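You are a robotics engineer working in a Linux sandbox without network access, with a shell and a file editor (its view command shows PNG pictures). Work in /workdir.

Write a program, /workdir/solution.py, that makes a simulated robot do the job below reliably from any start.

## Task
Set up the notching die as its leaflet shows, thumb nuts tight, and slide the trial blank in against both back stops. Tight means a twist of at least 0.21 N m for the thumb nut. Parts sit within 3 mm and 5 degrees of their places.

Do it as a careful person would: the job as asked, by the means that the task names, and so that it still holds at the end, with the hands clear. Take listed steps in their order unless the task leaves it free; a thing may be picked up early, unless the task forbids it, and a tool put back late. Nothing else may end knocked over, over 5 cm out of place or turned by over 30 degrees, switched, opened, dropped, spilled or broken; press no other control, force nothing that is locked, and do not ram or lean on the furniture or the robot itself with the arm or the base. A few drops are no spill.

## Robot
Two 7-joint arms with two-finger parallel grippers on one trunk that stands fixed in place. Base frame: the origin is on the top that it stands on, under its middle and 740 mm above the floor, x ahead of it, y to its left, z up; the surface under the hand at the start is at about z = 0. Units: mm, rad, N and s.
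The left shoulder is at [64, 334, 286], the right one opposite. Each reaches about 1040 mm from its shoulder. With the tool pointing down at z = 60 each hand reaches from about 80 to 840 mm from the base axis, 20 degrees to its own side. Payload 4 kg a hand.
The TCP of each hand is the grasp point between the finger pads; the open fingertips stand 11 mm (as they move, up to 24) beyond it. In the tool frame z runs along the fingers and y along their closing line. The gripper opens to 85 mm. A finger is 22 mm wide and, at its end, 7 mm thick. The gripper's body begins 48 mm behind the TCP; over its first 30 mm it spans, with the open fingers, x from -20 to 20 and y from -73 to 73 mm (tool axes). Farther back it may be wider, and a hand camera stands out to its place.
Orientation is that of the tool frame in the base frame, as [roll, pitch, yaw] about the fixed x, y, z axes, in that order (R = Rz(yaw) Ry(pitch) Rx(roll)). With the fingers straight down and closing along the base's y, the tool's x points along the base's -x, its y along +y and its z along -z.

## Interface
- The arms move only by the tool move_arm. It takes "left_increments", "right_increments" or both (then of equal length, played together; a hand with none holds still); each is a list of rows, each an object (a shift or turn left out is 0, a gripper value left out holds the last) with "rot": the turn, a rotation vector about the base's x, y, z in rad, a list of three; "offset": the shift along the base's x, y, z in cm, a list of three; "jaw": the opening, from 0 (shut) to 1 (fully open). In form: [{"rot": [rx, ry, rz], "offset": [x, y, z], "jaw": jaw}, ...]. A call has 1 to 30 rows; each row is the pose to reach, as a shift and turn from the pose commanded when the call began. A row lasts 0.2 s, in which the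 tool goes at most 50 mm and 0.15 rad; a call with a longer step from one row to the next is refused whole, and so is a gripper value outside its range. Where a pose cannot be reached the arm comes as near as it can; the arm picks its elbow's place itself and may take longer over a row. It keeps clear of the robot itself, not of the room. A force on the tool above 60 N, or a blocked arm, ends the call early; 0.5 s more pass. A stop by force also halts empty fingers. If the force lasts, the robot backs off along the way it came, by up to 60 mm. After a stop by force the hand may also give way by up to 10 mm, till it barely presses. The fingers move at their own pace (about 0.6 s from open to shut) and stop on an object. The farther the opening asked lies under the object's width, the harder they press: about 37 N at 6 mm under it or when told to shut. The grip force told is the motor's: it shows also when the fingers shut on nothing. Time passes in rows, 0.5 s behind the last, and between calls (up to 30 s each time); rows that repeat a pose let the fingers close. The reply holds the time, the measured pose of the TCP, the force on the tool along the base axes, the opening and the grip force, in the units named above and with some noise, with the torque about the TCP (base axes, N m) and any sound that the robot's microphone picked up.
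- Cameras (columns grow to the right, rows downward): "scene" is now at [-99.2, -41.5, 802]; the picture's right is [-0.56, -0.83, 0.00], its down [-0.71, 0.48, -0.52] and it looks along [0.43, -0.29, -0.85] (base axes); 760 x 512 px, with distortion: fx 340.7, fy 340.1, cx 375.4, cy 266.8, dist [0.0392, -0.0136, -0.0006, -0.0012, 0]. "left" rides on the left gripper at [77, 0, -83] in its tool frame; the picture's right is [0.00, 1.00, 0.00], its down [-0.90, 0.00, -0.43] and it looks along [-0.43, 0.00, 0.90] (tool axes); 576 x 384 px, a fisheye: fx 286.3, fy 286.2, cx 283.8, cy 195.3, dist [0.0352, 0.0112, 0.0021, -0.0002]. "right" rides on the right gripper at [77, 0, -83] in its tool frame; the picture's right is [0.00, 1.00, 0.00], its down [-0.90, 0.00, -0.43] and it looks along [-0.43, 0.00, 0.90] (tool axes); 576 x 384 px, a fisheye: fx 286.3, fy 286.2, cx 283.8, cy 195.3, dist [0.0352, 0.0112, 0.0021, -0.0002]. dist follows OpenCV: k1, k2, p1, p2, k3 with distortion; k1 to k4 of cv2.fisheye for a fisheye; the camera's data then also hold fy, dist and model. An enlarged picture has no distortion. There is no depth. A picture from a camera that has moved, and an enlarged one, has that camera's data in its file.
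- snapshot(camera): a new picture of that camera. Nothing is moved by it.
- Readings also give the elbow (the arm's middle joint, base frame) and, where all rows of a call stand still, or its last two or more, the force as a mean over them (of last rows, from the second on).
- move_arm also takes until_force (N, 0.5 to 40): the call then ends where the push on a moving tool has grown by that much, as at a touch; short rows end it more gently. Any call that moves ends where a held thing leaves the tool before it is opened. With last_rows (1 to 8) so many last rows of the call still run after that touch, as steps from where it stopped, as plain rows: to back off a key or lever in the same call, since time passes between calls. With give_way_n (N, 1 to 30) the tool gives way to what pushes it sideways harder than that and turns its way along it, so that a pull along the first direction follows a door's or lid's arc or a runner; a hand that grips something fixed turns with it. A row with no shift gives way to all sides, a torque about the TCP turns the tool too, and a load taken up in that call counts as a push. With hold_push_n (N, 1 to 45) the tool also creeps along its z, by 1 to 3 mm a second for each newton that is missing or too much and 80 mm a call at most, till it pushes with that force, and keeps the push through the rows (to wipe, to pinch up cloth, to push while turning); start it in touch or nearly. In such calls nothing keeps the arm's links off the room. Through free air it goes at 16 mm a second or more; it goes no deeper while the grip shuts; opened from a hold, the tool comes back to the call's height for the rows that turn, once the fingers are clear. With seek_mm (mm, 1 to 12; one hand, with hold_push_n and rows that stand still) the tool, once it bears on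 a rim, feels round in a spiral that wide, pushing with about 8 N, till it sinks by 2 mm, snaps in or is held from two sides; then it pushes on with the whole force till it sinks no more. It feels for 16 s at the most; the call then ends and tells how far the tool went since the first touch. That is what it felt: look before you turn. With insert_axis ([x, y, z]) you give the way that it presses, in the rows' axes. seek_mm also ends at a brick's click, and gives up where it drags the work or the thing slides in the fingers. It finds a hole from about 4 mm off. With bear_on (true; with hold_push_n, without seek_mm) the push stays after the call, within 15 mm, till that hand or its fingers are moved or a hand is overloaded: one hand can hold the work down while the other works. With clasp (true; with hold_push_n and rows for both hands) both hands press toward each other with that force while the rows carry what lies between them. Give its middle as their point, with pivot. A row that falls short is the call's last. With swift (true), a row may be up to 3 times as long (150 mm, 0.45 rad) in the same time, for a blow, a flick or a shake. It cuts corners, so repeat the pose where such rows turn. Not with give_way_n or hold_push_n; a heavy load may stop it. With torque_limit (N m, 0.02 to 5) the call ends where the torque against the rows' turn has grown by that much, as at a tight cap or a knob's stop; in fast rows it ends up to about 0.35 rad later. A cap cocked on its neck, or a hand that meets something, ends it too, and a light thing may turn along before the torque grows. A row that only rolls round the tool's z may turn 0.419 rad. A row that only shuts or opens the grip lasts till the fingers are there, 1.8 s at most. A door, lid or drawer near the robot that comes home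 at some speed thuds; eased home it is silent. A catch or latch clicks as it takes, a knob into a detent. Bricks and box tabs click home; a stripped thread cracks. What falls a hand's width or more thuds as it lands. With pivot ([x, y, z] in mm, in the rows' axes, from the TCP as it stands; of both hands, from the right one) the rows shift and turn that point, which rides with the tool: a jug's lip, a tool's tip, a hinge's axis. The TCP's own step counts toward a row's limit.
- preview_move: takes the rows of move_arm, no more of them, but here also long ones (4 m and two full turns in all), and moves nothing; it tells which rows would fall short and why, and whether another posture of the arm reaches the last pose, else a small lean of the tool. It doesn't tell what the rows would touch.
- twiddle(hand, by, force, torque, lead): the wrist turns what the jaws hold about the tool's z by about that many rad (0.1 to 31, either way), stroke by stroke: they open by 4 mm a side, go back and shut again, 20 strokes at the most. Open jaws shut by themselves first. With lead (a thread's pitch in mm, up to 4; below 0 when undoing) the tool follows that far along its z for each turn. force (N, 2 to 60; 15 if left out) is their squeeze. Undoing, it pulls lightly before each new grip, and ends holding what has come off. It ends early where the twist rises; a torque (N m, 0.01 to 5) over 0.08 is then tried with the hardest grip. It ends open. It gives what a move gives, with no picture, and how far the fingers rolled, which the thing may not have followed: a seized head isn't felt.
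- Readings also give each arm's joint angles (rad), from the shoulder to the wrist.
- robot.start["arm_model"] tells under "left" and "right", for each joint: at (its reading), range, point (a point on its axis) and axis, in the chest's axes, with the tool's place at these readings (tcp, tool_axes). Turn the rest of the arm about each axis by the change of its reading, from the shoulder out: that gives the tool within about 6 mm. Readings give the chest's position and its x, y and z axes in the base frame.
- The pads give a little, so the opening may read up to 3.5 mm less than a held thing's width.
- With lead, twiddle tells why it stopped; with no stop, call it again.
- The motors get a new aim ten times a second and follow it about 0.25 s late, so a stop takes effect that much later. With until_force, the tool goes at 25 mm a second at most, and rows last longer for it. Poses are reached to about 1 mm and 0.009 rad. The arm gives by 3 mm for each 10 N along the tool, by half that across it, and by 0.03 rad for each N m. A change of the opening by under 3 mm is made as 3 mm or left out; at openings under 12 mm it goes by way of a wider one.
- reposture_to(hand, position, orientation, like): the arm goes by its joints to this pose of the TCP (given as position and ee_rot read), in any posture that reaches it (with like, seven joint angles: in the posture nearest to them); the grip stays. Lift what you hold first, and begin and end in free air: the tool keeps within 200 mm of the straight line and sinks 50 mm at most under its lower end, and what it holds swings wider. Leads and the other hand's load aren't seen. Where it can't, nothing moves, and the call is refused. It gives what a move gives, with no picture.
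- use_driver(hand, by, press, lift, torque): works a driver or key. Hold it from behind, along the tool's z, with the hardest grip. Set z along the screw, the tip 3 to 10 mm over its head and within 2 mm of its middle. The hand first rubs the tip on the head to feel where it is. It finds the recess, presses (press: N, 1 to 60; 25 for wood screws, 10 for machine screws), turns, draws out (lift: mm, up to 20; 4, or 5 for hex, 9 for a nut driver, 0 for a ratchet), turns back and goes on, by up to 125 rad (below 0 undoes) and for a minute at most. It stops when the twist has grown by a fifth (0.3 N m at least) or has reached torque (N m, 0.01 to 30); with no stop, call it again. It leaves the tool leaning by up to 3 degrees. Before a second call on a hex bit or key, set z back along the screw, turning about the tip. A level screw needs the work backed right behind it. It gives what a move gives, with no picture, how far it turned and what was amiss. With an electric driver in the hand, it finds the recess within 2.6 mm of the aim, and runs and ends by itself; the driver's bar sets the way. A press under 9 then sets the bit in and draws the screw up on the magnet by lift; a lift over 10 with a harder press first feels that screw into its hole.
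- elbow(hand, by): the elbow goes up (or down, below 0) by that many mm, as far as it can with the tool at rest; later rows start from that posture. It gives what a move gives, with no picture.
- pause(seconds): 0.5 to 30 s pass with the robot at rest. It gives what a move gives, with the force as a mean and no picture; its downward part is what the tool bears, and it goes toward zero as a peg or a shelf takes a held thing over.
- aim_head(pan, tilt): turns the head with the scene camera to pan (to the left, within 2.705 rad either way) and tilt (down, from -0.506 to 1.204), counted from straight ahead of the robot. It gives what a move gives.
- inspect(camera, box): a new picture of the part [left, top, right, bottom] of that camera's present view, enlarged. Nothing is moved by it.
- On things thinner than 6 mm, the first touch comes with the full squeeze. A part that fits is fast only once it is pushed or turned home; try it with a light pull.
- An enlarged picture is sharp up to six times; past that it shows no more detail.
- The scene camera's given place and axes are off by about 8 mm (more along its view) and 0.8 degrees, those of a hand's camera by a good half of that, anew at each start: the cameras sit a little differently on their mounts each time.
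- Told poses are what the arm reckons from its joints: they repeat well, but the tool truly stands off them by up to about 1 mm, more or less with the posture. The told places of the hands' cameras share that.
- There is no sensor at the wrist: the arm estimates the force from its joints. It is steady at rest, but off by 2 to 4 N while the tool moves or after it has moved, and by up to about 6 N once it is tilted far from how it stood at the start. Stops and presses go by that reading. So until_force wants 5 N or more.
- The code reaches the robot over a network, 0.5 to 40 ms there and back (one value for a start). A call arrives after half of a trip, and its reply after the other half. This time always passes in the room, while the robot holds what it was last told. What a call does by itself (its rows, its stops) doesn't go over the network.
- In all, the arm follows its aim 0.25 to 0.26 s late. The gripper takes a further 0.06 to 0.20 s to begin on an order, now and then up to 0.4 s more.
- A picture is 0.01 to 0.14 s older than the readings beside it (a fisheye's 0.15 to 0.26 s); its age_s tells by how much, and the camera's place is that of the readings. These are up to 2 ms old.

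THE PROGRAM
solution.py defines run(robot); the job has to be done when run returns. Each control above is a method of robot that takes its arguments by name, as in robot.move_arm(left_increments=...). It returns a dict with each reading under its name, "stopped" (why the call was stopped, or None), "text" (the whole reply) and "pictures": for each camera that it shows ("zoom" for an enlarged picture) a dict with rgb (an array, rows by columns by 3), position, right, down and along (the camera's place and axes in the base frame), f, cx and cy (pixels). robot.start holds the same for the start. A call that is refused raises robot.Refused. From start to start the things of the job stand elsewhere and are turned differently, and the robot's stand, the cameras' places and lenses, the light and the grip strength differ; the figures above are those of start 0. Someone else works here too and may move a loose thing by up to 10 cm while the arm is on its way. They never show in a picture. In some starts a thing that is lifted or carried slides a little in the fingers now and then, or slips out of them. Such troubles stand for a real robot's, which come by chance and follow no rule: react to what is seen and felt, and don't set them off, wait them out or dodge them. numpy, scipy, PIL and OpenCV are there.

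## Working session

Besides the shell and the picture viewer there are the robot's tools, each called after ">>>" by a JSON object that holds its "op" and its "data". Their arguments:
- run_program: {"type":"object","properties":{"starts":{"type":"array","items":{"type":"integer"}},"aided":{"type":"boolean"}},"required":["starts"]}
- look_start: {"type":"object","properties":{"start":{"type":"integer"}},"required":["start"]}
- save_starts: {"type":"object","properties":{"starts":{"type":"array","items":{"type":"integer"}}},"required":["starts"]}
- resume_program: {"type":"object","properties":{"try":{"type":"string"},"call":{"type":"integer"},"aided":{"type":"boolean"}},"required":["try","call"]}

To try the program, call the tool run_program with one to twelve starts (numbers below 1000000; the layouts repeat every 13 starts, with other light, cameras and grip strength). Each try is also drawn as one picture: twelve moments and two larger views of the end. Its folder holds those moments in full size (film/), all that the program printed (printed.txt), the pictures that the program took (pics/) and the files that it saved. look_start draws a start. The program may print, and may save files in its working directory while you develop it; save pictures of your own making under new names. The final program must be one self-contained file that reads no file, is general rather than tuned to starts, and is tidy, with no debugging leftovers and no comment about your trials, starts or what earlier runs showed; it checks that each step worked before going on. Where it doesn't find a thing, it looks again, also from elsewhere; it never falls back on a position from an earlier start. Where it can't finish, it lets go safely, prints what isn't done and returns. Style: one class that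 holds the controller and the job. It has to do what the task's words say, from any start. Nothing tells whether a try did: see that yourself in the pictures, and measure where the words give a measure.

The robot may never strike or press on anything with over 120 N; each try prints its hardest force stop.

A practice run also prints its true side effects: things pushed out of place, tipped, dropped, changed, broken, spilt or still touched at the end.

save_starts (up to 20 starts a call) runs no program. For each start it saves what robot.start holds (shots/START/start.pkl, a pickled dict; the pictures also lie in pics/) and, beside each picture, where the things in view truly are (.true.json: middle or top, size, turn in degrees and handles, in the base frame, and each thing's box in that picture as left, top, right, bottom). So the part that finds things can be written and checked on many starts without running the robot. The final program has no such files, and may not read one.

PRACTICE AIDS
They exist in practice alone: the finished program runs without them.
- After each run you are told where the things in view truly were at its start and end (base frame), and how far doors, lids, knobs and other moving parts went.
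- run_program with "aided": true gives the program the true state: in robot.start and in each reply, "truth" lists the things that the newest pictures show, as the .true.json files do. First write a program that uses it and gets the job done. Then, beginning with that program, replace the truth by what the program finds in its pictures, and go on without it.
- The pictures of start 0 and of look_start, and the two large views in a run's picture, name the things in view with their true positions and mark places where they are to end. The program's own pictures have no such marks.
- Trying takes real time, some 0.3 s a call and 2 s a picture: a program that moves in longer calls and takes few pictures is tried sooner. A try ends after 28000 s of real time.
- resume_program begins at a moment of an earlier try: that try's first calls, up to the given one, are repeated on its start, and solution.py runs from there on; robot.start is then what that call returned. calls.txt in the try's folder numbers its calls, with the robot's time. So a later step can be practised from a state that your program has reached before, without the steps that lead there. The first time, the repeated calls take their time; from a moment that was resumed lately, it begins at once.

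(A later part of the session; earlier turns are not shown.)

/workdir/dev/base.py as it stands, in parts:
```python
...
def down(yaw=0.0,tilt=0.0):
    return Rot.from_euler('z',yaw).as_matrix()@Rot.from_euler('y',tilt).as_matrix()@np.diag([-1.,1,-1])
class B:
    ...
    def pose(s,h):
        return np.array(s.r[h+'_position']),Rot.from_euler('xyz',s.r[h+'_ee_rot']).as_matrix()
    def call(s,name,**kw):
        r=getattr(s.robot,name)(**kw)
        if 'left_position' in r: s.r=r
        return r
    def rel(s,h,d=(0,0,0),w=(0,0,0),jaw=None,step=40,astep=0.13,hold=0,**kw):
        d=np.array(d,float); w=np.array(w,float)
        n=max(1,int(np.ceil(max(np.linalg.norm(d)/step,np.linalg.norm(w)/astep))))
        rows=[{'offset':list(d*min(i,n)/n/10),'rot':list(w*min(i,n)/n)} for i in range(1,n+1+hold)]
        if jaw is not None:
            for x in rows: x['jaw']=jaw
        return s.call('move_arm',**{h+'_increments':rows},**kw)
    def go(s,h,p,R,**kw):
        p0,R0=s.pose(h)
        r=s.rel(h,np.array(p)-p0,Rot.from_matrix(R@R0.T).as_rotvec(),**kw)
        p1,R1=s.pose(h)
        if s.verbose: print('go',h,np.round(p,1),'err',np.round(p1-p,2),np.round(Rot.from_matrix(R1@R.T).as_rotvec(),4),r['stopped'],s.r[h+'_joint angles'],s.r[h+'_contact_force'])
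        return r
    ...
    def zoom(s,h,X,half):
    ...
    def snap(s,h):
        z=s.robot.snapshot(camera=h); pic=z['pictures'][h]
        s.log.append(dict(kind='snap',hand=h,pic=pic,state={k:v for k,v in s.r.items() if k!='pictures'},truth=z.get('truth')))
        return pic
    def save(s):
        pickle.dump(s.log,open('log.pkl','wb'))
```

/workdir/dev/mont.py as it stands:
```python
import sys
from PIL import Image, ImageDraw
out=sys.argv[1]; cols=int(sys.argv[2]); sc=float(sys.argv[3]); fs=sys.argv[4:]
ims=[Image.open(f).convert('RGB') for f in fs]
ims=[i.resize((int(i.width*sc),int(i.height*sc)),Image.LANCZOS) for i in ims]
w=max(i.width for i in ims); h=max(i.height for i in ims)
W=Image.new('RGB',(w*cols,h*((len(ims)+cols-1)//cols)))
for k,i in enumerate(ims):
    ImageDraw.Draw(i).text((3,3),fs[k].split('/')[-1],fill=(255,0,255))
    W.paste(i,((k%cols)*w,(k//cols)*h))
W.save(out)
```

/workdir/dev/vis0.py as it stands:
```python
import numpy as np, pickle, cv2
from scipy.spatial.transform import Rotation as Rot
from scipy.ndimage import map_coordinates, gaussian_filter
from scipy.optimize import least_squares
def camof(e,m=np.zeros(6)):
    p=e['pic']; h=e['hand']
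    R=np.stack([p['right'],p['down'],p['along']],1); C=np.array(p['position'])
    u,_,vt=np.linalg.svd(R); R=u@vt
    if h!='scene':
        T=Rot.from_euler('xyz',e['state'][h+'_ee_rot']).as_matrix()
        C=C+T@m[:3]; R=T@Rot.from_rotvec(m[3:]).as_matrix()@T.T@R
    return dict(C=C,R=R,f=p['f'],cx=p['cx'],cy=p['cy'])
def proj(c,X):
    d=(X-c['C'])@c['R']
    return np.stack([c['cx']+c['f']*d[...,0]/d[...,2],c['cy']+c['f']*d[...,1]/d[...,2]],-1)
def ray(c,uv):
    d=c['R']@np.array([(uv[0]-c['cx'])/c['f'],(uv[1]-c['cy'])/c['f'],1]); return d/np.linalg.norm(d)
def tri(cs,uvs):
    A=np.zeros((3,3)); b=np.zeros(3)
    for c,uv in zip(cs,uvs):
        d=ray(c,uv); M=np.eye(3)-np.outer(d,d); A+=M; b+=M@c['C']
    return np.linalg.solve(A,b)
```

```bash
cd /workdir; cat > dev/t2.py <<'E'
import sys; sys.path.insert(0,'dev')
from vis0 import *
L=[e for e in pickle.load(open('runs/005_start1/log.pkl','rb'))]
for e in L[::2]:
    h=e['hand'];p=e['pic'];d=e['state']; T=Rot.from_euler('xyz',d[h+'_ee_rot']).as_matrix()
    print(h,e['kind'],np.round(T.T@(p['position']-d[h+'_position']),1),np.round(T.T@p['along'],4),np.round(T.T@p['right'],4),p['f'],p['cx'],p['cy'],e.get('box'))
E
python3 dev/t2.py
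```

```text
left snap [ 76.7   0.8 -82.7] [-4.300e-01 -5.000e-04  9.029e-01] [6.e-04 1.e+00 8.e-04] 286.3 283.8 195.3 None
left zoom [ 76.7   0.8 -82.7] [-4.300e-01 -5.000e-04  9.029e-01] [6.e-04 1.e+00 9.e-04] 782.3 -44.6 368.0 [300, 113, 475, 229]
left snap [ 76.7   0.8 -82.4] [-4.297e-01  4.000e-04  9.030e-01] [-1.e-04  1.e+00 -4.e-04] 286.3 283.8 195.3 None
left zoom [ 76.6   0.8 -82.5] [-4.288e-01  7.000e-04  9.033e-01] [ 2.e-04  1.e+00 -6.e-04] 583.6 -47.7 480.0 [307, 57, 511, 193]
left snap [ 77.3   0.1 -82.7] [-4.293e-01  5.000e-04  9.032e-01] [1.6e-03 1.0e+00 3.0e-04] 286.3 283.8 195.3 None
left zoom [ 77.3   0.1 -82.7] [-4.292e-01  5.000e-04  9.033e-01] [1.7e-03 1.0e+00 3.0e-04] 696.1 287.2 608.3 [184, 14, 384, 147]
left snap [ 77.4   0.3 -83.3] [-0.4301  0.001   0.9028] [ 9.e-04  1.e+00 -5.e-04] 286.3 283.8 195.3 None
left zoom [ 77.4   0.3 -83.3] [-0.4302  0.0011  0.9027] [ 8.e-04  1.e+00 -6.e-04] 518.2 287.3 391.4 [147, 56, 421, 239]
left snap [ 77.3  -0.5 -82.8] [-4.301e-01  9.000e-04  9.028e-01] [ 1.4e-03  1.0e+00 -5.0e-04] 286.3 283.8 195.3 None
left zoom [ 77.3  -0.5 -82.8] [-0.4301  0.001   0.9028] [ 1.4e-03  1.0e+00 -6.0e-04] 774.8 627.0 379.2 [90, 109, 265, 226]
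left snap [ 76.1  -0.3 -82.6] [-4.304e-01  5.000e-04  9.027e-01] [1.4e-03 1.0e+00 2.0e-04] 286.3 283.8 195.3 None
left zoom [ 76.1  -0.3 -82.6] [-4.303e-01  5.000e-04  9.027e-01] [1.4e-03 1.0e+00 2.0e-04] 1004.9 297.0 -3.1 [206, 222, 357, 323]
left zoom [ 76.5   0.8 -82.9] [-4.297e-01  5.000e-04  9.030e-01] [ 4.e-04  1.e+00 -3.e-04] 580.7 291.2 391.1 [157, 68, 408, 235]
left zoom [ 76.5   0.6 -82.8] [-0.4293  0.0011  0.9032] [ 7.e-04  1.e+00 -8.e-04] 516.7 289.8 379.4 [145, 61, 421, 245]
left zoom [ 76.7   0.7 -82.8] [-0.4307  0.      0.9025] [6.e-04 1.e+00 2.e-04] 423.7 289.6 386.2 [124, 37, 442, 250]
right zoom [ 77.   -0.3 -83.2] [-4.302e-01  8.000e-04  9.027e-01] [ 1.7e-03  1.0e+00 -1.0e-04] 578.6 289.8 387.2 [157, 69, 409, 237]
right zoom [ 77.2  -0.5 -83.6] [-4.296e-01  2.000e-04  9.030e-01] [7.e-04 1.e+00 1.e-04] 1113.4 293.3 364.2 [211, 129, 354, 224]
right zoom [ 77.4  -0.2 -83.4] [-4.310e-01 -6.000e-04  9.023e-01] [0.e+00 1.e+00 7.e-04] 1440.5 292.0 377.3 [227, 141, 339, 215]
right zoom [ 76.8  -0.6 -83.1] [-0.4304  0.0013  0.9027] [ 1.5e-03  1.0e+00 -7.0e-04] 1377.4 284.1 358.9 [226, 142, 343, 220]
right zoom [ 77.2  -0.8 -83.3] [-4.304e-01 -1.000e-04  9.027e-01] [1.1e-03 1.0e+00 6.0e-04] 1022.4 288.9 440.1 [207, 104, 360, 206]
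right snap [ 77.6   0.1 -83.2] [-0.4305  0.0014  0.9026] [ 1.8e-03  1.0e+00 -8.0e-04] 286.3 283.8 195.3 None
right zoom [ 77.2   0.4 -83.2] [-0.4314  0.0017  0.9022] [ 1.0e-04  1.0e+00 -1.8e-03] 709.6 290.2 79.5 [180, 201, 386, 339]
right zoom [ 77.    0.1 -83.4] [-0.4309  0.0021  0.9024] [ 5.0e-04  1.0e+00 -1.9e-03] 709.6 290.2 78.4 [180, 202, 386, 339]
right zoom [ 76.9   0.1 -83.5] [-0.4308  0.0021  0.9025] [ 6.e-04  1.e+00 -2.e-03] 1432.5 294.8 53.9 [227, 203, 338, 278]
```

```bash
cd /workdir; cat > dev/vis1.py <<'E'
import numpy as np, pickle, cv2
from scipy.spatial.transform import Rotation as Rot
from scipy.ndimage import map_coordinates, gaussian_filter
from scipy.optimize import least_squares
def camof(e,m=np.zeros(6)):
    p=e['pic']
    R=np.stack([p['right'],p['down'],p['along']],1); C=np.array(p['position'])
    u,_,vt=np.linalg.svd(R); R=u@vt
    return dict(C=C+R@m[:3],R=R@Rot.from_rotvec(m[3:]).as_matrix(),f=p['f'],cx=p['cx'],cy=p['cy'])
def proj(c,X):
    d=(X-c['C'])@c['R']
    return np.stack([c['cx']+c['f']*d[...,0]/d[...,2],c['cy']+c['f']*d[...,1]/d[...,2]],-1)
def seg(a,b,n=12,pad=.08):
    a=np.array(a,float);b=np.array(b,float); t=np.linspace(pad,1-pad,n)[:,None]
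    return a+(b-a)*t, np.tile((b-a)/np.linalg.norm(b-a),(n,1))
def circ(c,r,n=20):
    a=np.arange(n)*2*np.pi/n
    return np.array(c)+r*np.stack([np.cos(a),np.sin(a),0*a],1), np.stack([-np.sin(a),np.cos(a),0*a],1)
def sil(c,r,z0,z1,eye,n=6):
    d=np.array(eye[:2])-c; D=np.linalg.norm(d); a0=np.arctan2(d[1],d[0]); da=np.arccos(min(1,r/D))
    out=[]
    for a in (a0+da,a0-da):
        q=np.array(c)+r*np.array([np.cos(a),np.sin(a)]); out.append(seg([*q,z0],[*q,z1],n))
    return out
def prep(rgb):
    return gaussian_filter(np.log(rgb.astype(np.float32)+12),(0.7,0.7,0))
def search(im,uv,nrm,rad):
    s=np.arange(-rad-1,rad+1.01,0.5); tg=np.stack([-nrm[:,1],nrm[:,0]],1)
    prof=0
    for k in (-1.5,0,1.5):
        q=uv[:,None]+s[None,:,None]*nrm[:,None]+k*tg[:,None]
        prof=prof+cv2.remap(im,q[...,0].astype(np.float32),q[...,1].astype(np.float32),cv2.INTER_LINEAR,borderMode=cv2.BORDER_REPLICATE)/3
    g=np.linalg.norm(prof[:,2:]-prof[:,:-2],axis=2); s=s[1:-1]
    w=g*np.exp(-0.5*(s/rad)**2*2); w[:,0]=0; w[:,-1]=0
    peak=np.zeros_like(w,bool); peak[:,1:-1]=(g[:,1:-1]>=g[:,2:])&(g[:,1:-1]>=g[:,:-2])
    i=np.clip(np.argmax(w*peak,1),1,len(s)-2); r=np.arange(len(i))
    a,b,c=g[r,i-1],g[r,i],g[r,i+1]
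    off=s[i]+0.5*np.clip(0.5*(a-c)/np.minimum(a-2*b+c,-1e-9),-.5,.5)
    ok=peak[r,i]&(b>0.03)&(uv>3).all(1)&(uv[:,0]<im.shape[1]-4)&(uv[:,1]<im.shape[0]-4)
    return off,ok,b
def Rz(a): return Rot.from_euler('z',a).as_matrix()
def fit(L,par,free,model,rads,draw=None,sig=0.5):
    ims=[prep(e['pic']['rgb']) for e in L]
    def pts(par,e):
        m=np.array([par.get(e['hand'][0]+'m%d'%i,0) for i in range(6)])*[1,1,1,.01,.01,.01]
        c=camof(e,m); R=Rz(par['yaw']/100); t=np.array([par['x'],par['y'],par.get('z',0)])
        E=model(par,R.T@(c['C']-t))
        P=np.concatenate([a for a,b in E])@R.T+t; T=np.concatenate([b for a,b in E])@R.T
        uv=proj(c,P); d=proj(c,P+0.1*T)-uv; d/=np.linalg.norm(d,axis=1)[:,None]
        return uv,np.stack([-d[:,1],d[:,0]],1)
    for rad in rads:
        obs=[]
        for e,im in zip(L,ims):
            uv,n=pts(par,e); off,ok,g=search(im,uv,n,rad); obs.append((uv+n*off[:,None],n,ok))
        def res(x):
            p=dict(par); p.update(zip(free,x))
            return np.concatenate([((pts(p,e)[0]-q)*n).sum(1)[ok] for e,(q,n,ok) in zip(L,obs)]+[0.05*(x-x0)])
        x0=np.array([par.get(k,0) for k in free],float)
        r=least_squares(res,x0,loss='cauchy',f_scale=max(sig,rad/5),max_nfev=8)
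        par.update(zip(free,r.x))
    print('median res',np.median(abs(r.fun)),len(r.fun)); print({k:round(float(par[k]),2) for k in free})
    if draw:
        out=[]
        for e in L:
            im=cv2.resize(e['pic']['rgb'],None,fx=2,fy=2,interpolation=cv2.INTER_CUBIC); im=(255*(im/255.)**.7).astype(np.uint8)
            for u in pts(par,e)[0]:
                if np.abs(u).max()<2000: cv2.circle(im,(int(round(u[0]*2+.5)),int(round(u[1]*2+.5))),1,(255,0,255),-1)
            out.append(im)
        for i,im in enumerate(out): cv2.imwrite(f'{draw}{i}.png',im[...,::-1])
    return par
E
cat > dev/t3.py <<'E'
import sys; sys.path.insert(0,'dev')
from vis1 import *
L=[e for e in pickle.load(open('runs/005_start1/log.pkl','rb')) if e['kind']=='zoom'][:18]
par=dict(x=330.5,y=172,yaw=0,sf=-85,sb=85,sw=145,sz=48,cw=45,pw=70,pf=-35,pb=85,pz=62,hx=66,hy=40,hr=4.7,px=58,py=107,pr=4,ptz=81,ptr=2.5,stz=94,sr=4,str=3,sx=0,sy=107)
def model(p,eye):
    E=[]
    for s in (1,-1):
        E+=[seg([p['sf'],s*p['cw'],p['sz']],[p['sf'],s*p['sw'],p['sz']]),seg([p['sf'],s*p['sw'],p['sz']],[p['sb'],s*p['sw'],p['sz']],20),seg([p['sb'],s*p['sw'],p['sz']],[p['sb'],s*80,p['sz']]),
            seg([p['sf'],s*p['cw'],p['sz']],[-45,s*p['cw'],p['sz']],6),
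            seg([p['pf'],s*p['pw'],p['pz']],[p['pb'],s*p['pw'],p['pz']],20),circ([p['hx'],s*p['hy'],p['pz']],p['hr'])]
        for x in (-p['px'],p['px']):
            E+=[circ([x,s*p['py'],p['ptz']],p['ptr'],12)]+sil([x,s*p['py']],p['pr'],p['sz']+4,p['ptz']-5,eye)
        E+=[circ([p['sx'],s*p['sy'],p['stz']],p['str'],12)]+sil([p['sx'],s*p['sy']],p['sr'],p['sz']+4,p['sz']+30,eye)
    E+=[seg([p['pf'],-p['pw'],p['pz']],[p['pf'],p['pw'],p['pz']],20),seg([p['pb'],-p['pw'],p['pz']],[p['pb'],p['pw'],p['pz']],20)]
    return E
M=['lm%d'%i for i in range(6)]
par=fit(L,par,['x','y','yaw']+M,model,[20,12,8])
free=[k for k in par if k not in('sx',)]
par=fit(L,par,free,model,[8,6,4,3,2,2],draw='dev/o')
pickle.dump(par,open('dev/par.pkl','wb'))
E
time python3 dev/t3.py; python3 dev/mont.py dev/m.png 2 0.7 dev/o1.png dev/o4.png dev/o9.png dev/o13.png
```

```text
median res 1.4570564372781845 4276
{'x': 331.58, 'y': 170.48, 'yaw': 0.17, 'lm0': -1.76, 'lm1': -2.2, 'lm2': 0.78, 'lm3': -0.96, 'lm4': -0.08, 'lm5': 0.44}
median res 0.29487053981858435 4298
{'x': 331.24, 'y': 170.26, 'yaw': 0.26, 'sf': -84.47, 'sb': 89.2, 'sw': 142.04, 'sz': 48.6, 'cw': 44.64, 'pw': 69.59, 'pf': -33.2, 'pb': 83.93, 'pz': 64.44, 'hx': 66.66, 'hy': 39.71, 'hr': 4.65, 'px': 56.56, 'py': 105.73, 'pr': 3.93, 'ptz': 84.35, 'ptr': 2.37, 'stz': 98.32, 'sr': 3.66, 'str': 2.97, 'sy': 105.69, 'lm0': -1.99, 'lm1': 0.72, 'lm2': 1.46, 'lm3': -0.41, 'lm4': 0.01, 'lm5': 0.46}
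real	0m19.220s
user	0m25.242s
sys	0m0.284s
```

View /workdir/dev/m.png

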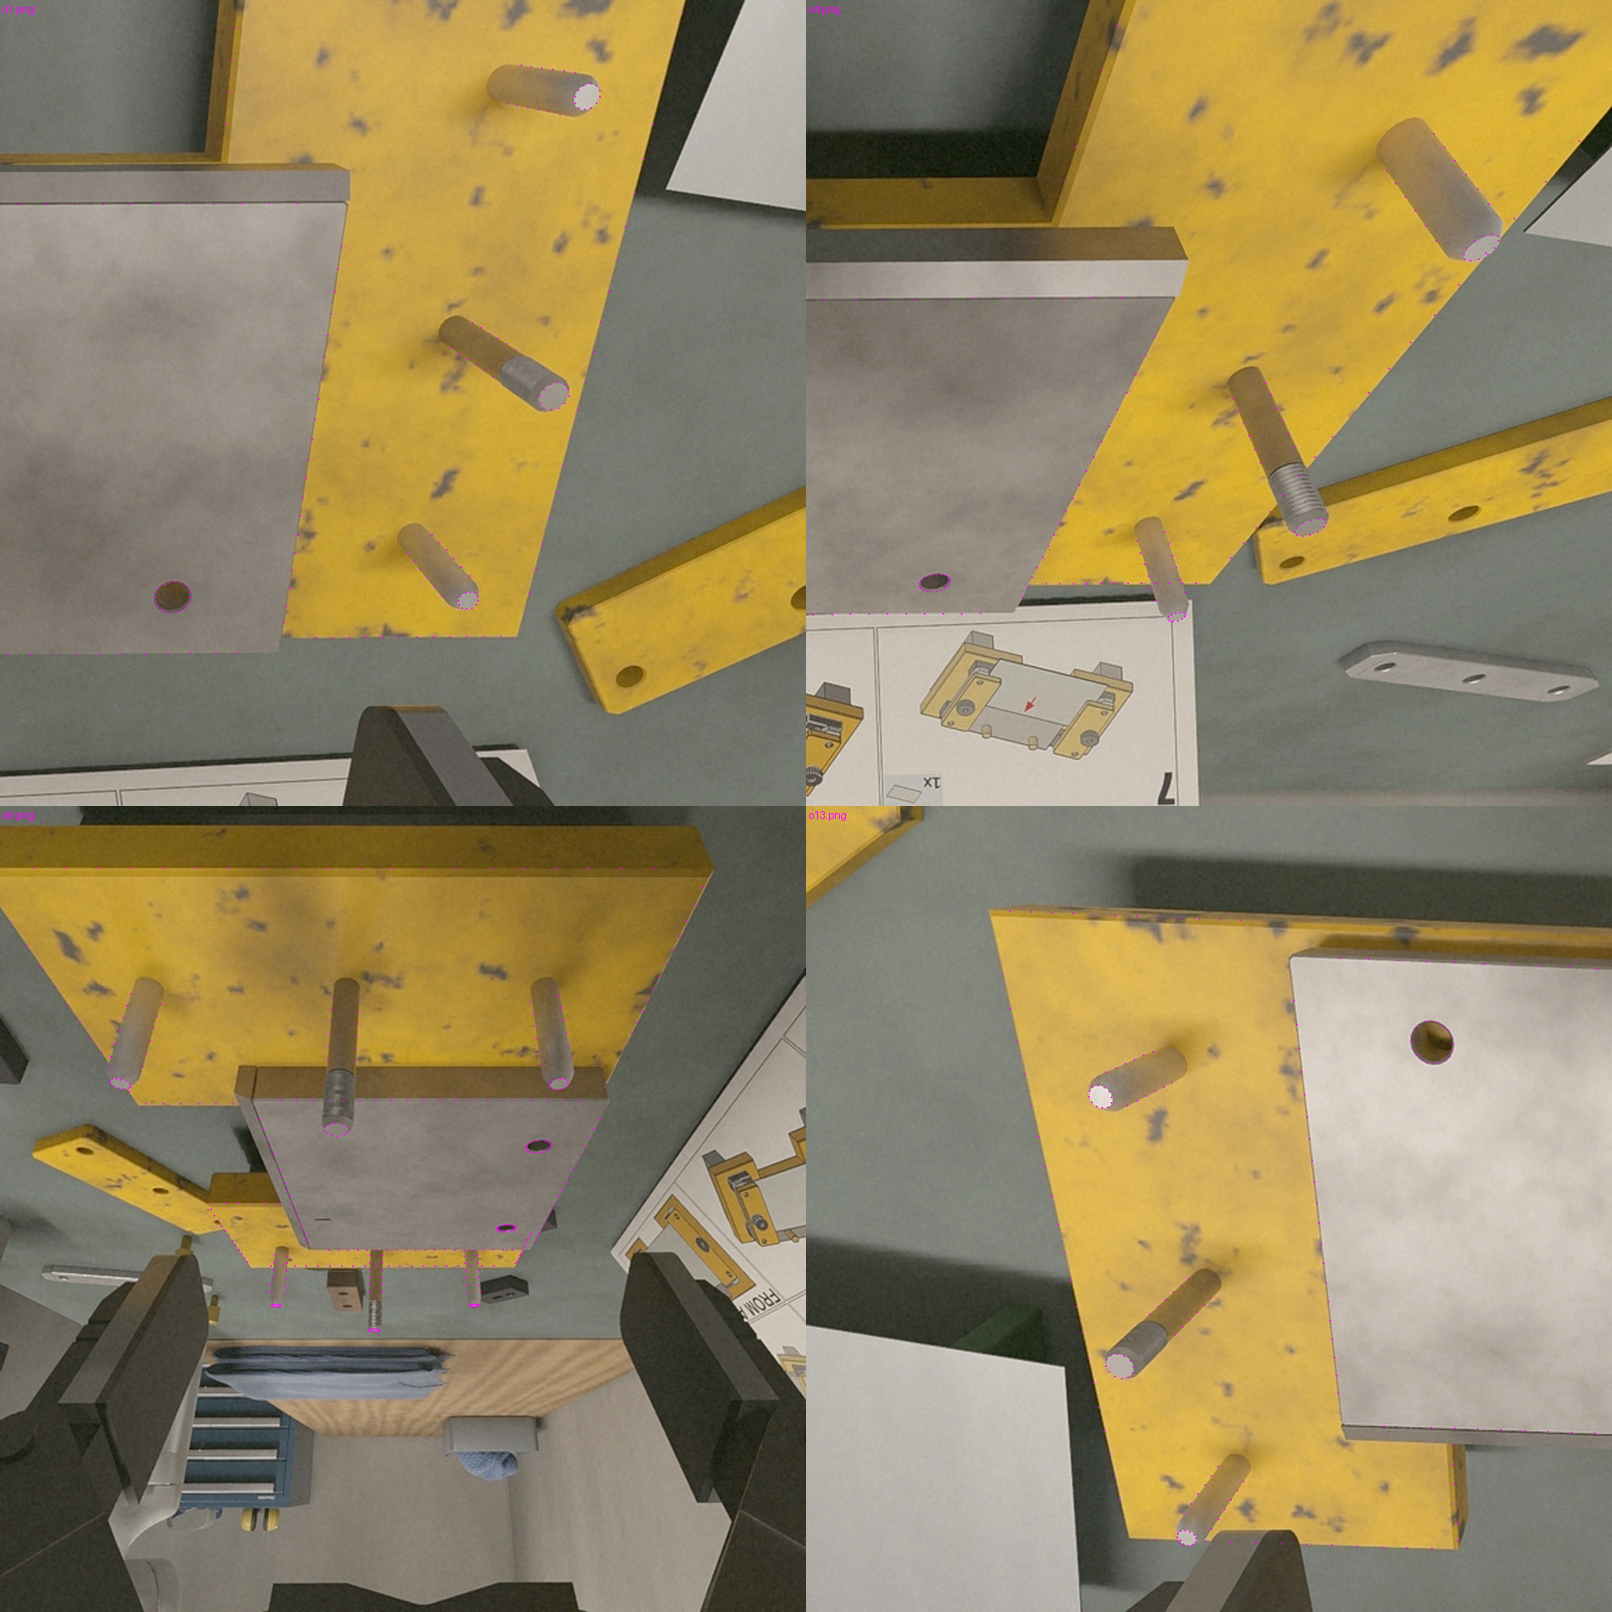

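```bash
cd /workdir; cat > dev/t4.py <<'E'
import sys; sys.path.insert(0,'dev')
from vis1 import *
L=[e for e in pickle.load(open('runs/005_start1/log.pkl','rb')) if e['kind']=='zoom']
p0=pickle.load(open('dev/par.pkl','rb'))
m=np.array([p0['lm%d'%i] for i in range(6)])*[1,1,1,.01,.01,.01]
def ortho(e,c,yaw,z,hw,hh,s,m):
    cam=camof(e,m); u,v=np.meshgrid(np.arange(-hw*s,hw*s)/s,np.arange(-hh*s,hh*s)/s)
    X=np.stack([u,-v,0*u],-1)@Rz(np.radians(yaw)).T+[c[0],c[1],z]
    q=proj(cam,X).astype(np.float32); im=cv2.remap(e['pic']['rgb'],q[...,0],q[...,1],cv2.INTER_CUBIC)
    im=(255*np.clip(im/np.percentile(im,99.5),0,1)**.7).astype(np.uint8)
    for x in range(-hw//10*10,hw+1,10):
        cv2.line(im,((x+hw)*s,0),((x+hw)*s,8 if x else 20),(255,0,255))
    for y in range(-hh//10*10,hh+1,10):
        cv2.line(im,(0,(y+hh)*s),(8 if y else 20,(y+hh)*s),(255,0,255))
    return im
a=ortho(L[18],(423,421),32+90,10,80,30,10,m); b=ortho(L[20],(566,535),167+90,8,80,20,10,m)
z=np.zeros(6)
c=ortho(L[26],(159,205),-98,14,40,25,10,z); d=ortho(L[28],(276,-72),0,15,40,25,10,z)
cv2.imwrite('dev/m.png',np.vstack([a,b,np.hstack([c,d])])[...,::-1])
E
python3 dev/t4.py
```

```text
(no output)
```

View /workdir/dev/m.png

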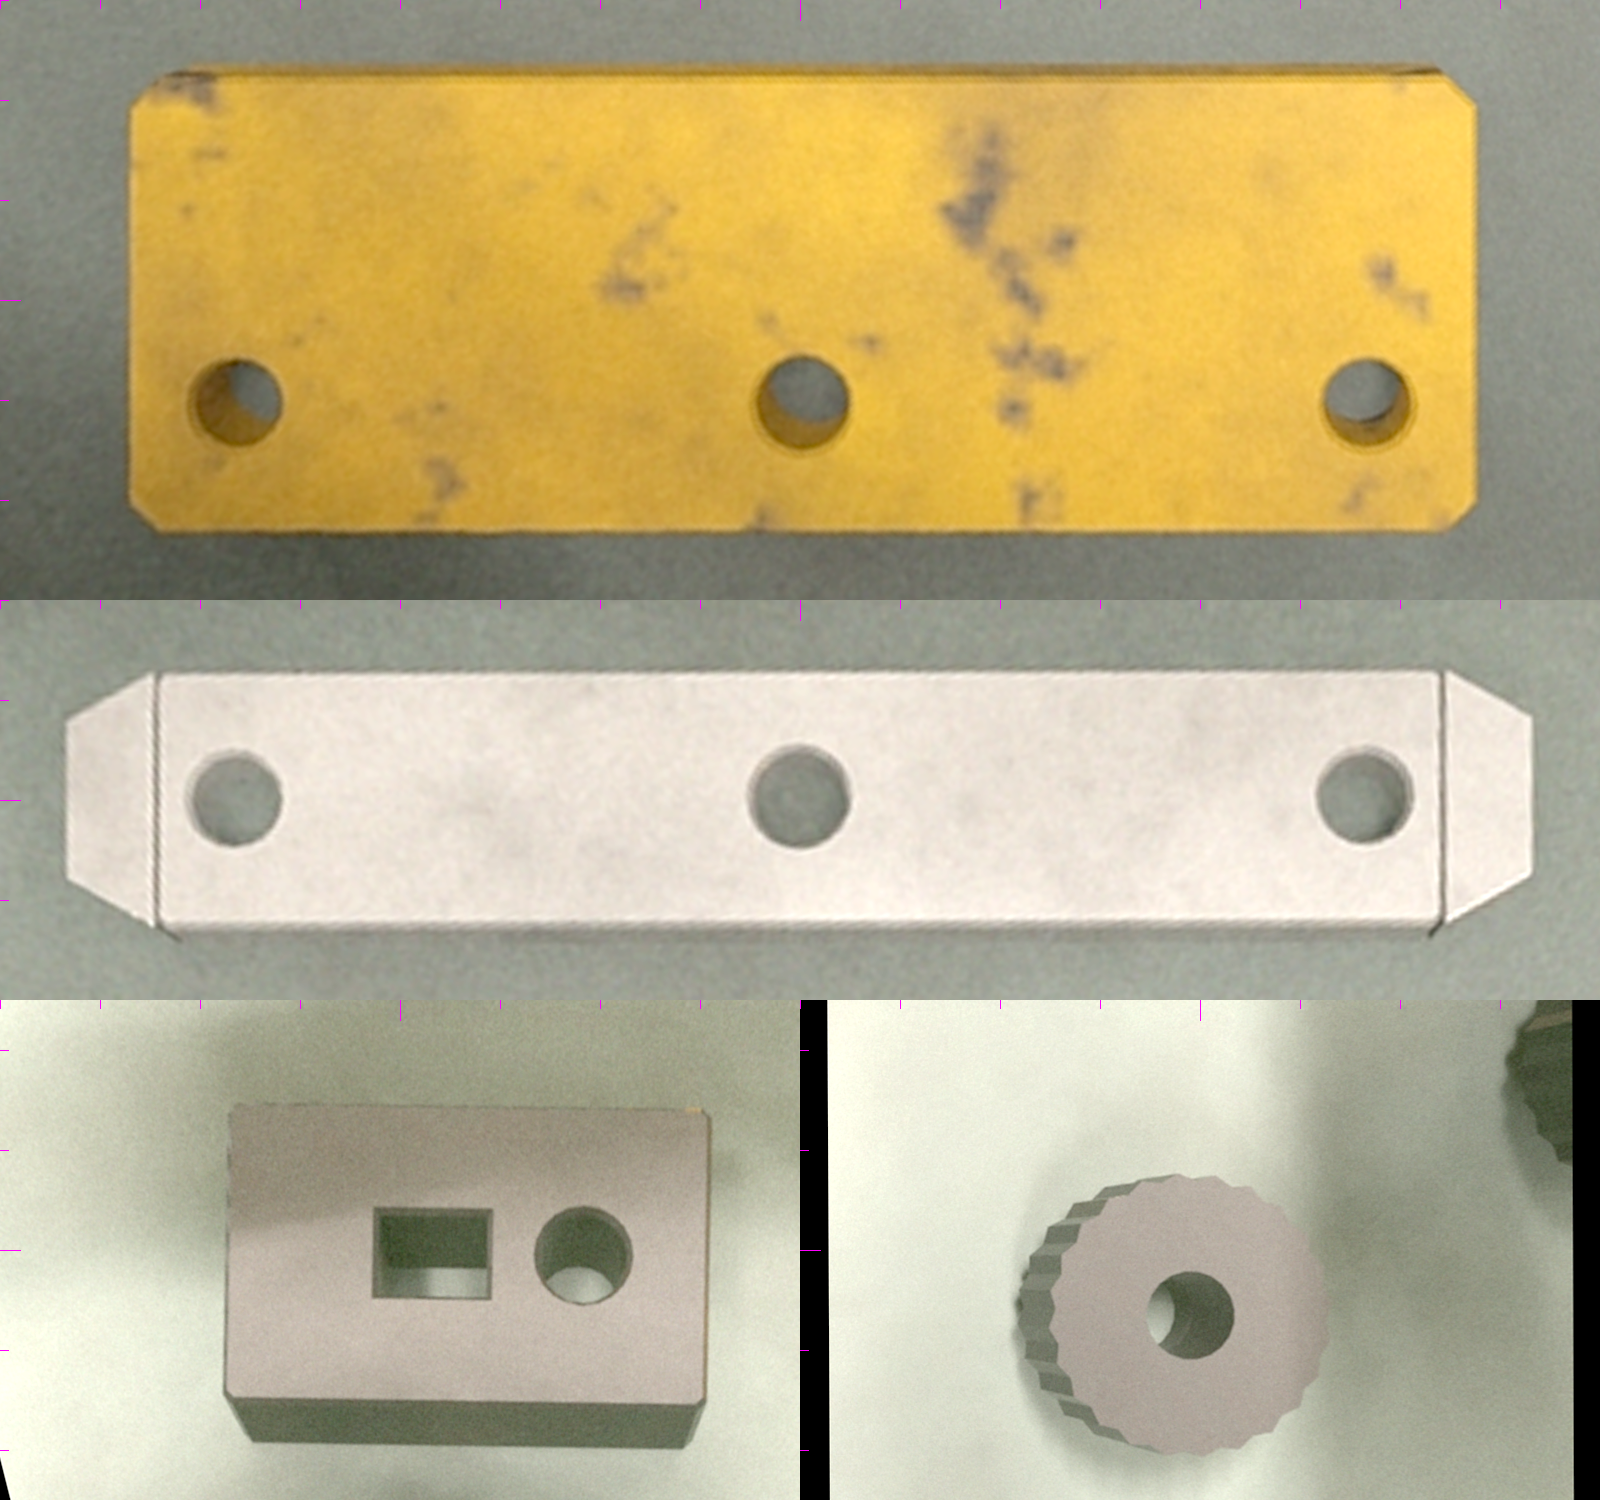

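```bash
cd /workdir
cat > dev/t5.py <<'E'
import sys; sys.path.insert(0,'dev')
from vis1 import *
L=[e for e in pickle.load(open('runs/005_start1/log.pkl','rb')) if e['kind']=='zoom']
def ortho(e,ax,s=4,hw=120,z0=-230,z1=40):
    st=e['state']; T=Rot.from_euler('xyz',st['left_ee_rot']).as_matrix(); p=np.array(st['left_position'])
    cam=camof(e); u,v=np.meshgrid(np.arange(-hw*s,hw*s)/s,np.arange(z0*s,z1*s)/s)
    X=np.zeros(u.shape+(3,)); X[...,ax]=u; X[...,2]=v
    q=proj(cam,X@T.T+p).astype(np.float32); im=cv2.remap(e['pic']['rgb'],q[...,0],q[...,1],cv2.INTER_CUBIC)
    im=(255*np.clip(im/120,0,1)**.6).astype(np.uint8)
    for x in range(-hw,hw+1,20):
        for y in range(-220,41,20):
            cv2.circle(im,((x+hw)*s,(y-z0)*s),2 if x and y else 3,(255,0,255) if x%100 or y%100 else (0,255,0),-1)
    return im
cv2.imwrite('dev/m.png',np.hstack([ortho(L[36],0,3),ortho(L[38],1,3,80),ortho(L[39],1,3,80)])[...,::-1])
E
python3 dev/t5.py; python3 dev/mont.py dev/m2.png 2 1.3 runs/005_start1/pics/097_right.png runs/004_start1/pics/020_left.png
```

```text
(no output)
```

View /workdir/dev/m.png

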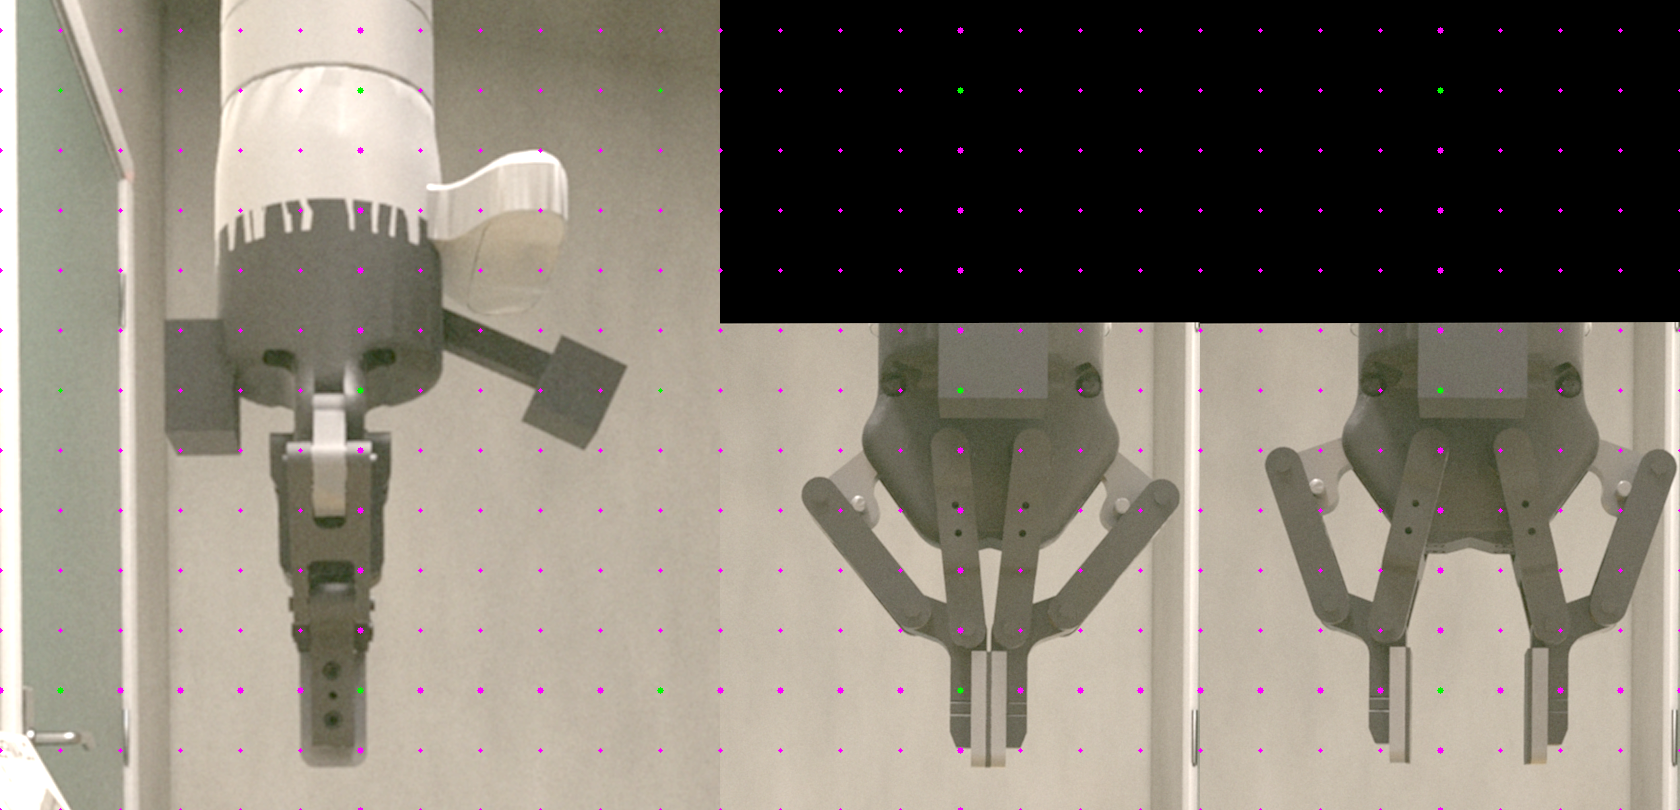

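View /workdir/dev/m2.png

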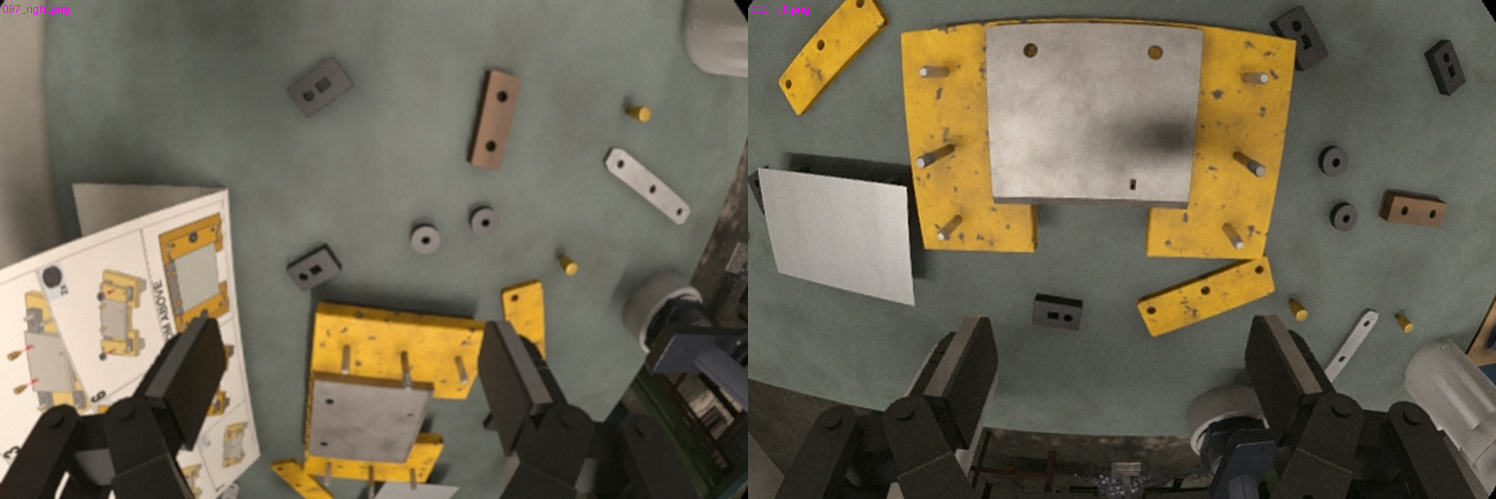

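```bash
cd /workdir; cat > dev/kin.py <<'E'
import numpy as np, cv2
from scipy.spatial.transform import Rotation
X, Y, Z = np.eye(3)
def turn(axis, angle=1.0):
    pose = np.eye(4)
    pose[:3, :3] = cv2.Rodrigues(np.asarray(axis, float) * angle)[0]
    return pose
def shift(x=0.0, y=0.0, z=0.0):
    pose = np.eye(4)
    pose[:3, 3] = x, y, z
    return pose
def inverse(pose):
    return np.linalg.inv(pose)
def moved(pose, points):
    return points @ pose[:3, :3].T + pose[:3, 3]
def wrap(a):
    return (a + np.pi) % (2 * np.pi) - np.pi
DOWN = turn(Y, np.pi)
UPPER, FORE, WRIST = 420.8, 314.4, 309.5
SHOULDER = {"left": np.array([60, 330, 285.8]), "right": np.array([60, -330, 285.8])}
SIGNS = {"left": np.array([-1, 1, 1, 1, 1, 1, 1]), "right": np.array([1, 1, -1, 1, -1, 1, -1])}
LIMITS = np.array([3.054, 2.199, 3.054, 2.53, 3.054, 2.042, 3.054])
def forward(hand, q):
    upper = shift(*SHOULDER[hand]) @ turn(Z, q[0]) @ turn(Y, q[1]) @ turn(Z, q[2]) @ shift(z=UPPER)
    fore = upper @ turn(Y, q[3]) @ shift(z=FORE)
    tool = fore @ turn(Z, q[4]) @ turn(Y, q[5]) @ turn(Z, q[6] + np.pi) @ shift(z=WRIST)
    return upper[:3, 3], fore[:3, 3], tool
def zyz(m):
    lean = np.arccos(np.clip(m[2, 2], -1, 1))
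    if lean < 1e-4:
        return [np.array([np.arctan2(m[1, 0], m[0, 0]), 0, 0])]
    a, c = np.arctan2(m[1, 2], m[0, 2]), np.arctan2(m[2, 1], -m[2, 0])
    return [np.array([a, lean, c]), wrap(np.array([a + np.pi, -lean, c + np.pi]))]
def postures(hand, tool, swivels=(0.0,), spare=0.08):
    reach = tool[:3, 3] - WRIST * tool[:3, 2] - SHOULDER[hand]
    span = np.linalg.norm(reach)
    if not 200 < span < UPPER + FORE - 8:
        return []
    bend = np.arccos((span ** 2 - UPPER ** 2 - FORE ** 2) / (2 * UPPER * FORE))
    lead = np.arctan2(FORE * np.sin(bend), UPPER + FORE * np.cos(bend))
    line = turn(Z, np.arctan2(reach[1], reach[0])) @ turn(Y, np.arccos(reach[2] / span))
    found = []
    for swivel in swivels:
        upper = line @ turn(Z, swivel) @ turn(Y, -lead)
        for arm in zyz(upper):
            for wrist in zyz((upper @ turn(Y, bend)).T @ tool @ turn(Z, np.pi)):
                q = np.r_[arm, bend, wrist]
                if (abs(q) < LIMITS - spare).all():
                    found.append(q)
    return sorted(found, key=lambda q: abs(q[2]) + abs(q[4]))
E
cat > dev/e3.py <<'E'
def run(robot):
    b=B(robot)
    def repo(h,T,sw=0,k=0):
        qs=postures(h,T,[sw])
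        if not qs: print('no ik'); return
        q=qs[k]; t=b.r['clock']
        try: r=b.call('reposture_to',hand=h,position=list(T[:3,3]),orientation=list(Rotation.from_matrix(T[:3,:3]).as_euler('xyz')),like=list(q*SIGNS[h]))
        except robot.Refused as e: print('refused',e); return
        p,R=b.pose(h)
        print('repo',h,np.round(q*SIGNS[h],2),'->',r[h+'_joint angles'],'err',np.round(p-T[:3,3],1),np.round(Rot.from_matrix(R@T[:3,:3].T).as_rotvec(),3),'dt',round(r['clock']-t,1),r['stopped'],'|',r['text'][:80].split('clock')[0])
    def prev(h,d,jaw=None):
        r=robot.preview_move(**{h+'_increments':[{'offset':list(np.array(d)/10.)}]})
        print('preview',h,d,{k:v for k,v in r.items() if k not in('pictures','truth')})
    D=lambda x,y,z,yaw=np.pi,tilt=0: shift(x,y,z)@turn(Z,yaw)@turn(Y,tilt)@DOWN
    repo('left',D(250,650,350,np.pi+1))
    repo('right',D(430,-100,200,0.9,1.1))
    b.snap('right')
    repo('right',D(200,-450,200,-1.9,1.1))
    b.snap('right')
    repo('right',D(400,-300,200),0.6)
    repo('right',D(400,-300,200),-0.6)
    b.rel('right',[0,0,-50],hold=10); print(b.r['right_joint angles'])
    repo('right',D(400,-300,200),0)
    prev('right',[-300,0,-100])
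    prev('right',[-400,300,-100])
    prev('right',[0,0,-100])
    repo('right',D(300,200,200,np.pi))
    prev('right',[-240,130,-100])
    repo('right',D(300,200,200,np.pi/2))
    prev('right',[-240,130,-100])
    # nut
    repo('right',D(276,-72,100,np.pi))
    b.rel('right',jaw=0.5,hold=3)
    b.go('right',[276,-72,27],down(np.pi))
    r=b.rel('right',jaw=0); print(r['text'])
    b.go('right',[276,-72,160],down(np.pi))
    b.go('right',[331.2,63.8,140],down(np.pi),hold=2)
    b.go('right',[331.2,63.8,135],down(np.pi),hold=2)
    b.zoom('right',[331,64,105],60)
    r=b.rel('right',[0,0,-20],step=1,until_force=6); print(r['text'])
    b.zoom('right',[331,64,105],60)
    for i in range(4):
        r=b.call('twiddle',hand='right',by=31,force=15,torque=0.3,lead=1.25); print(r['text'].split('left_position')[0],r['right_position'],r['right_ee_rot'],r['right_contact_force'],r['right_moment'],r['right_opening'],r['stopped'],r['text'].split('head pan')[-1])
        b.zoom('right',[331,64,95],60)
    b.save()
E
cat dev/base.py dev/kin.py dev/e3.py > solution.py
```

```text
(no output)
```

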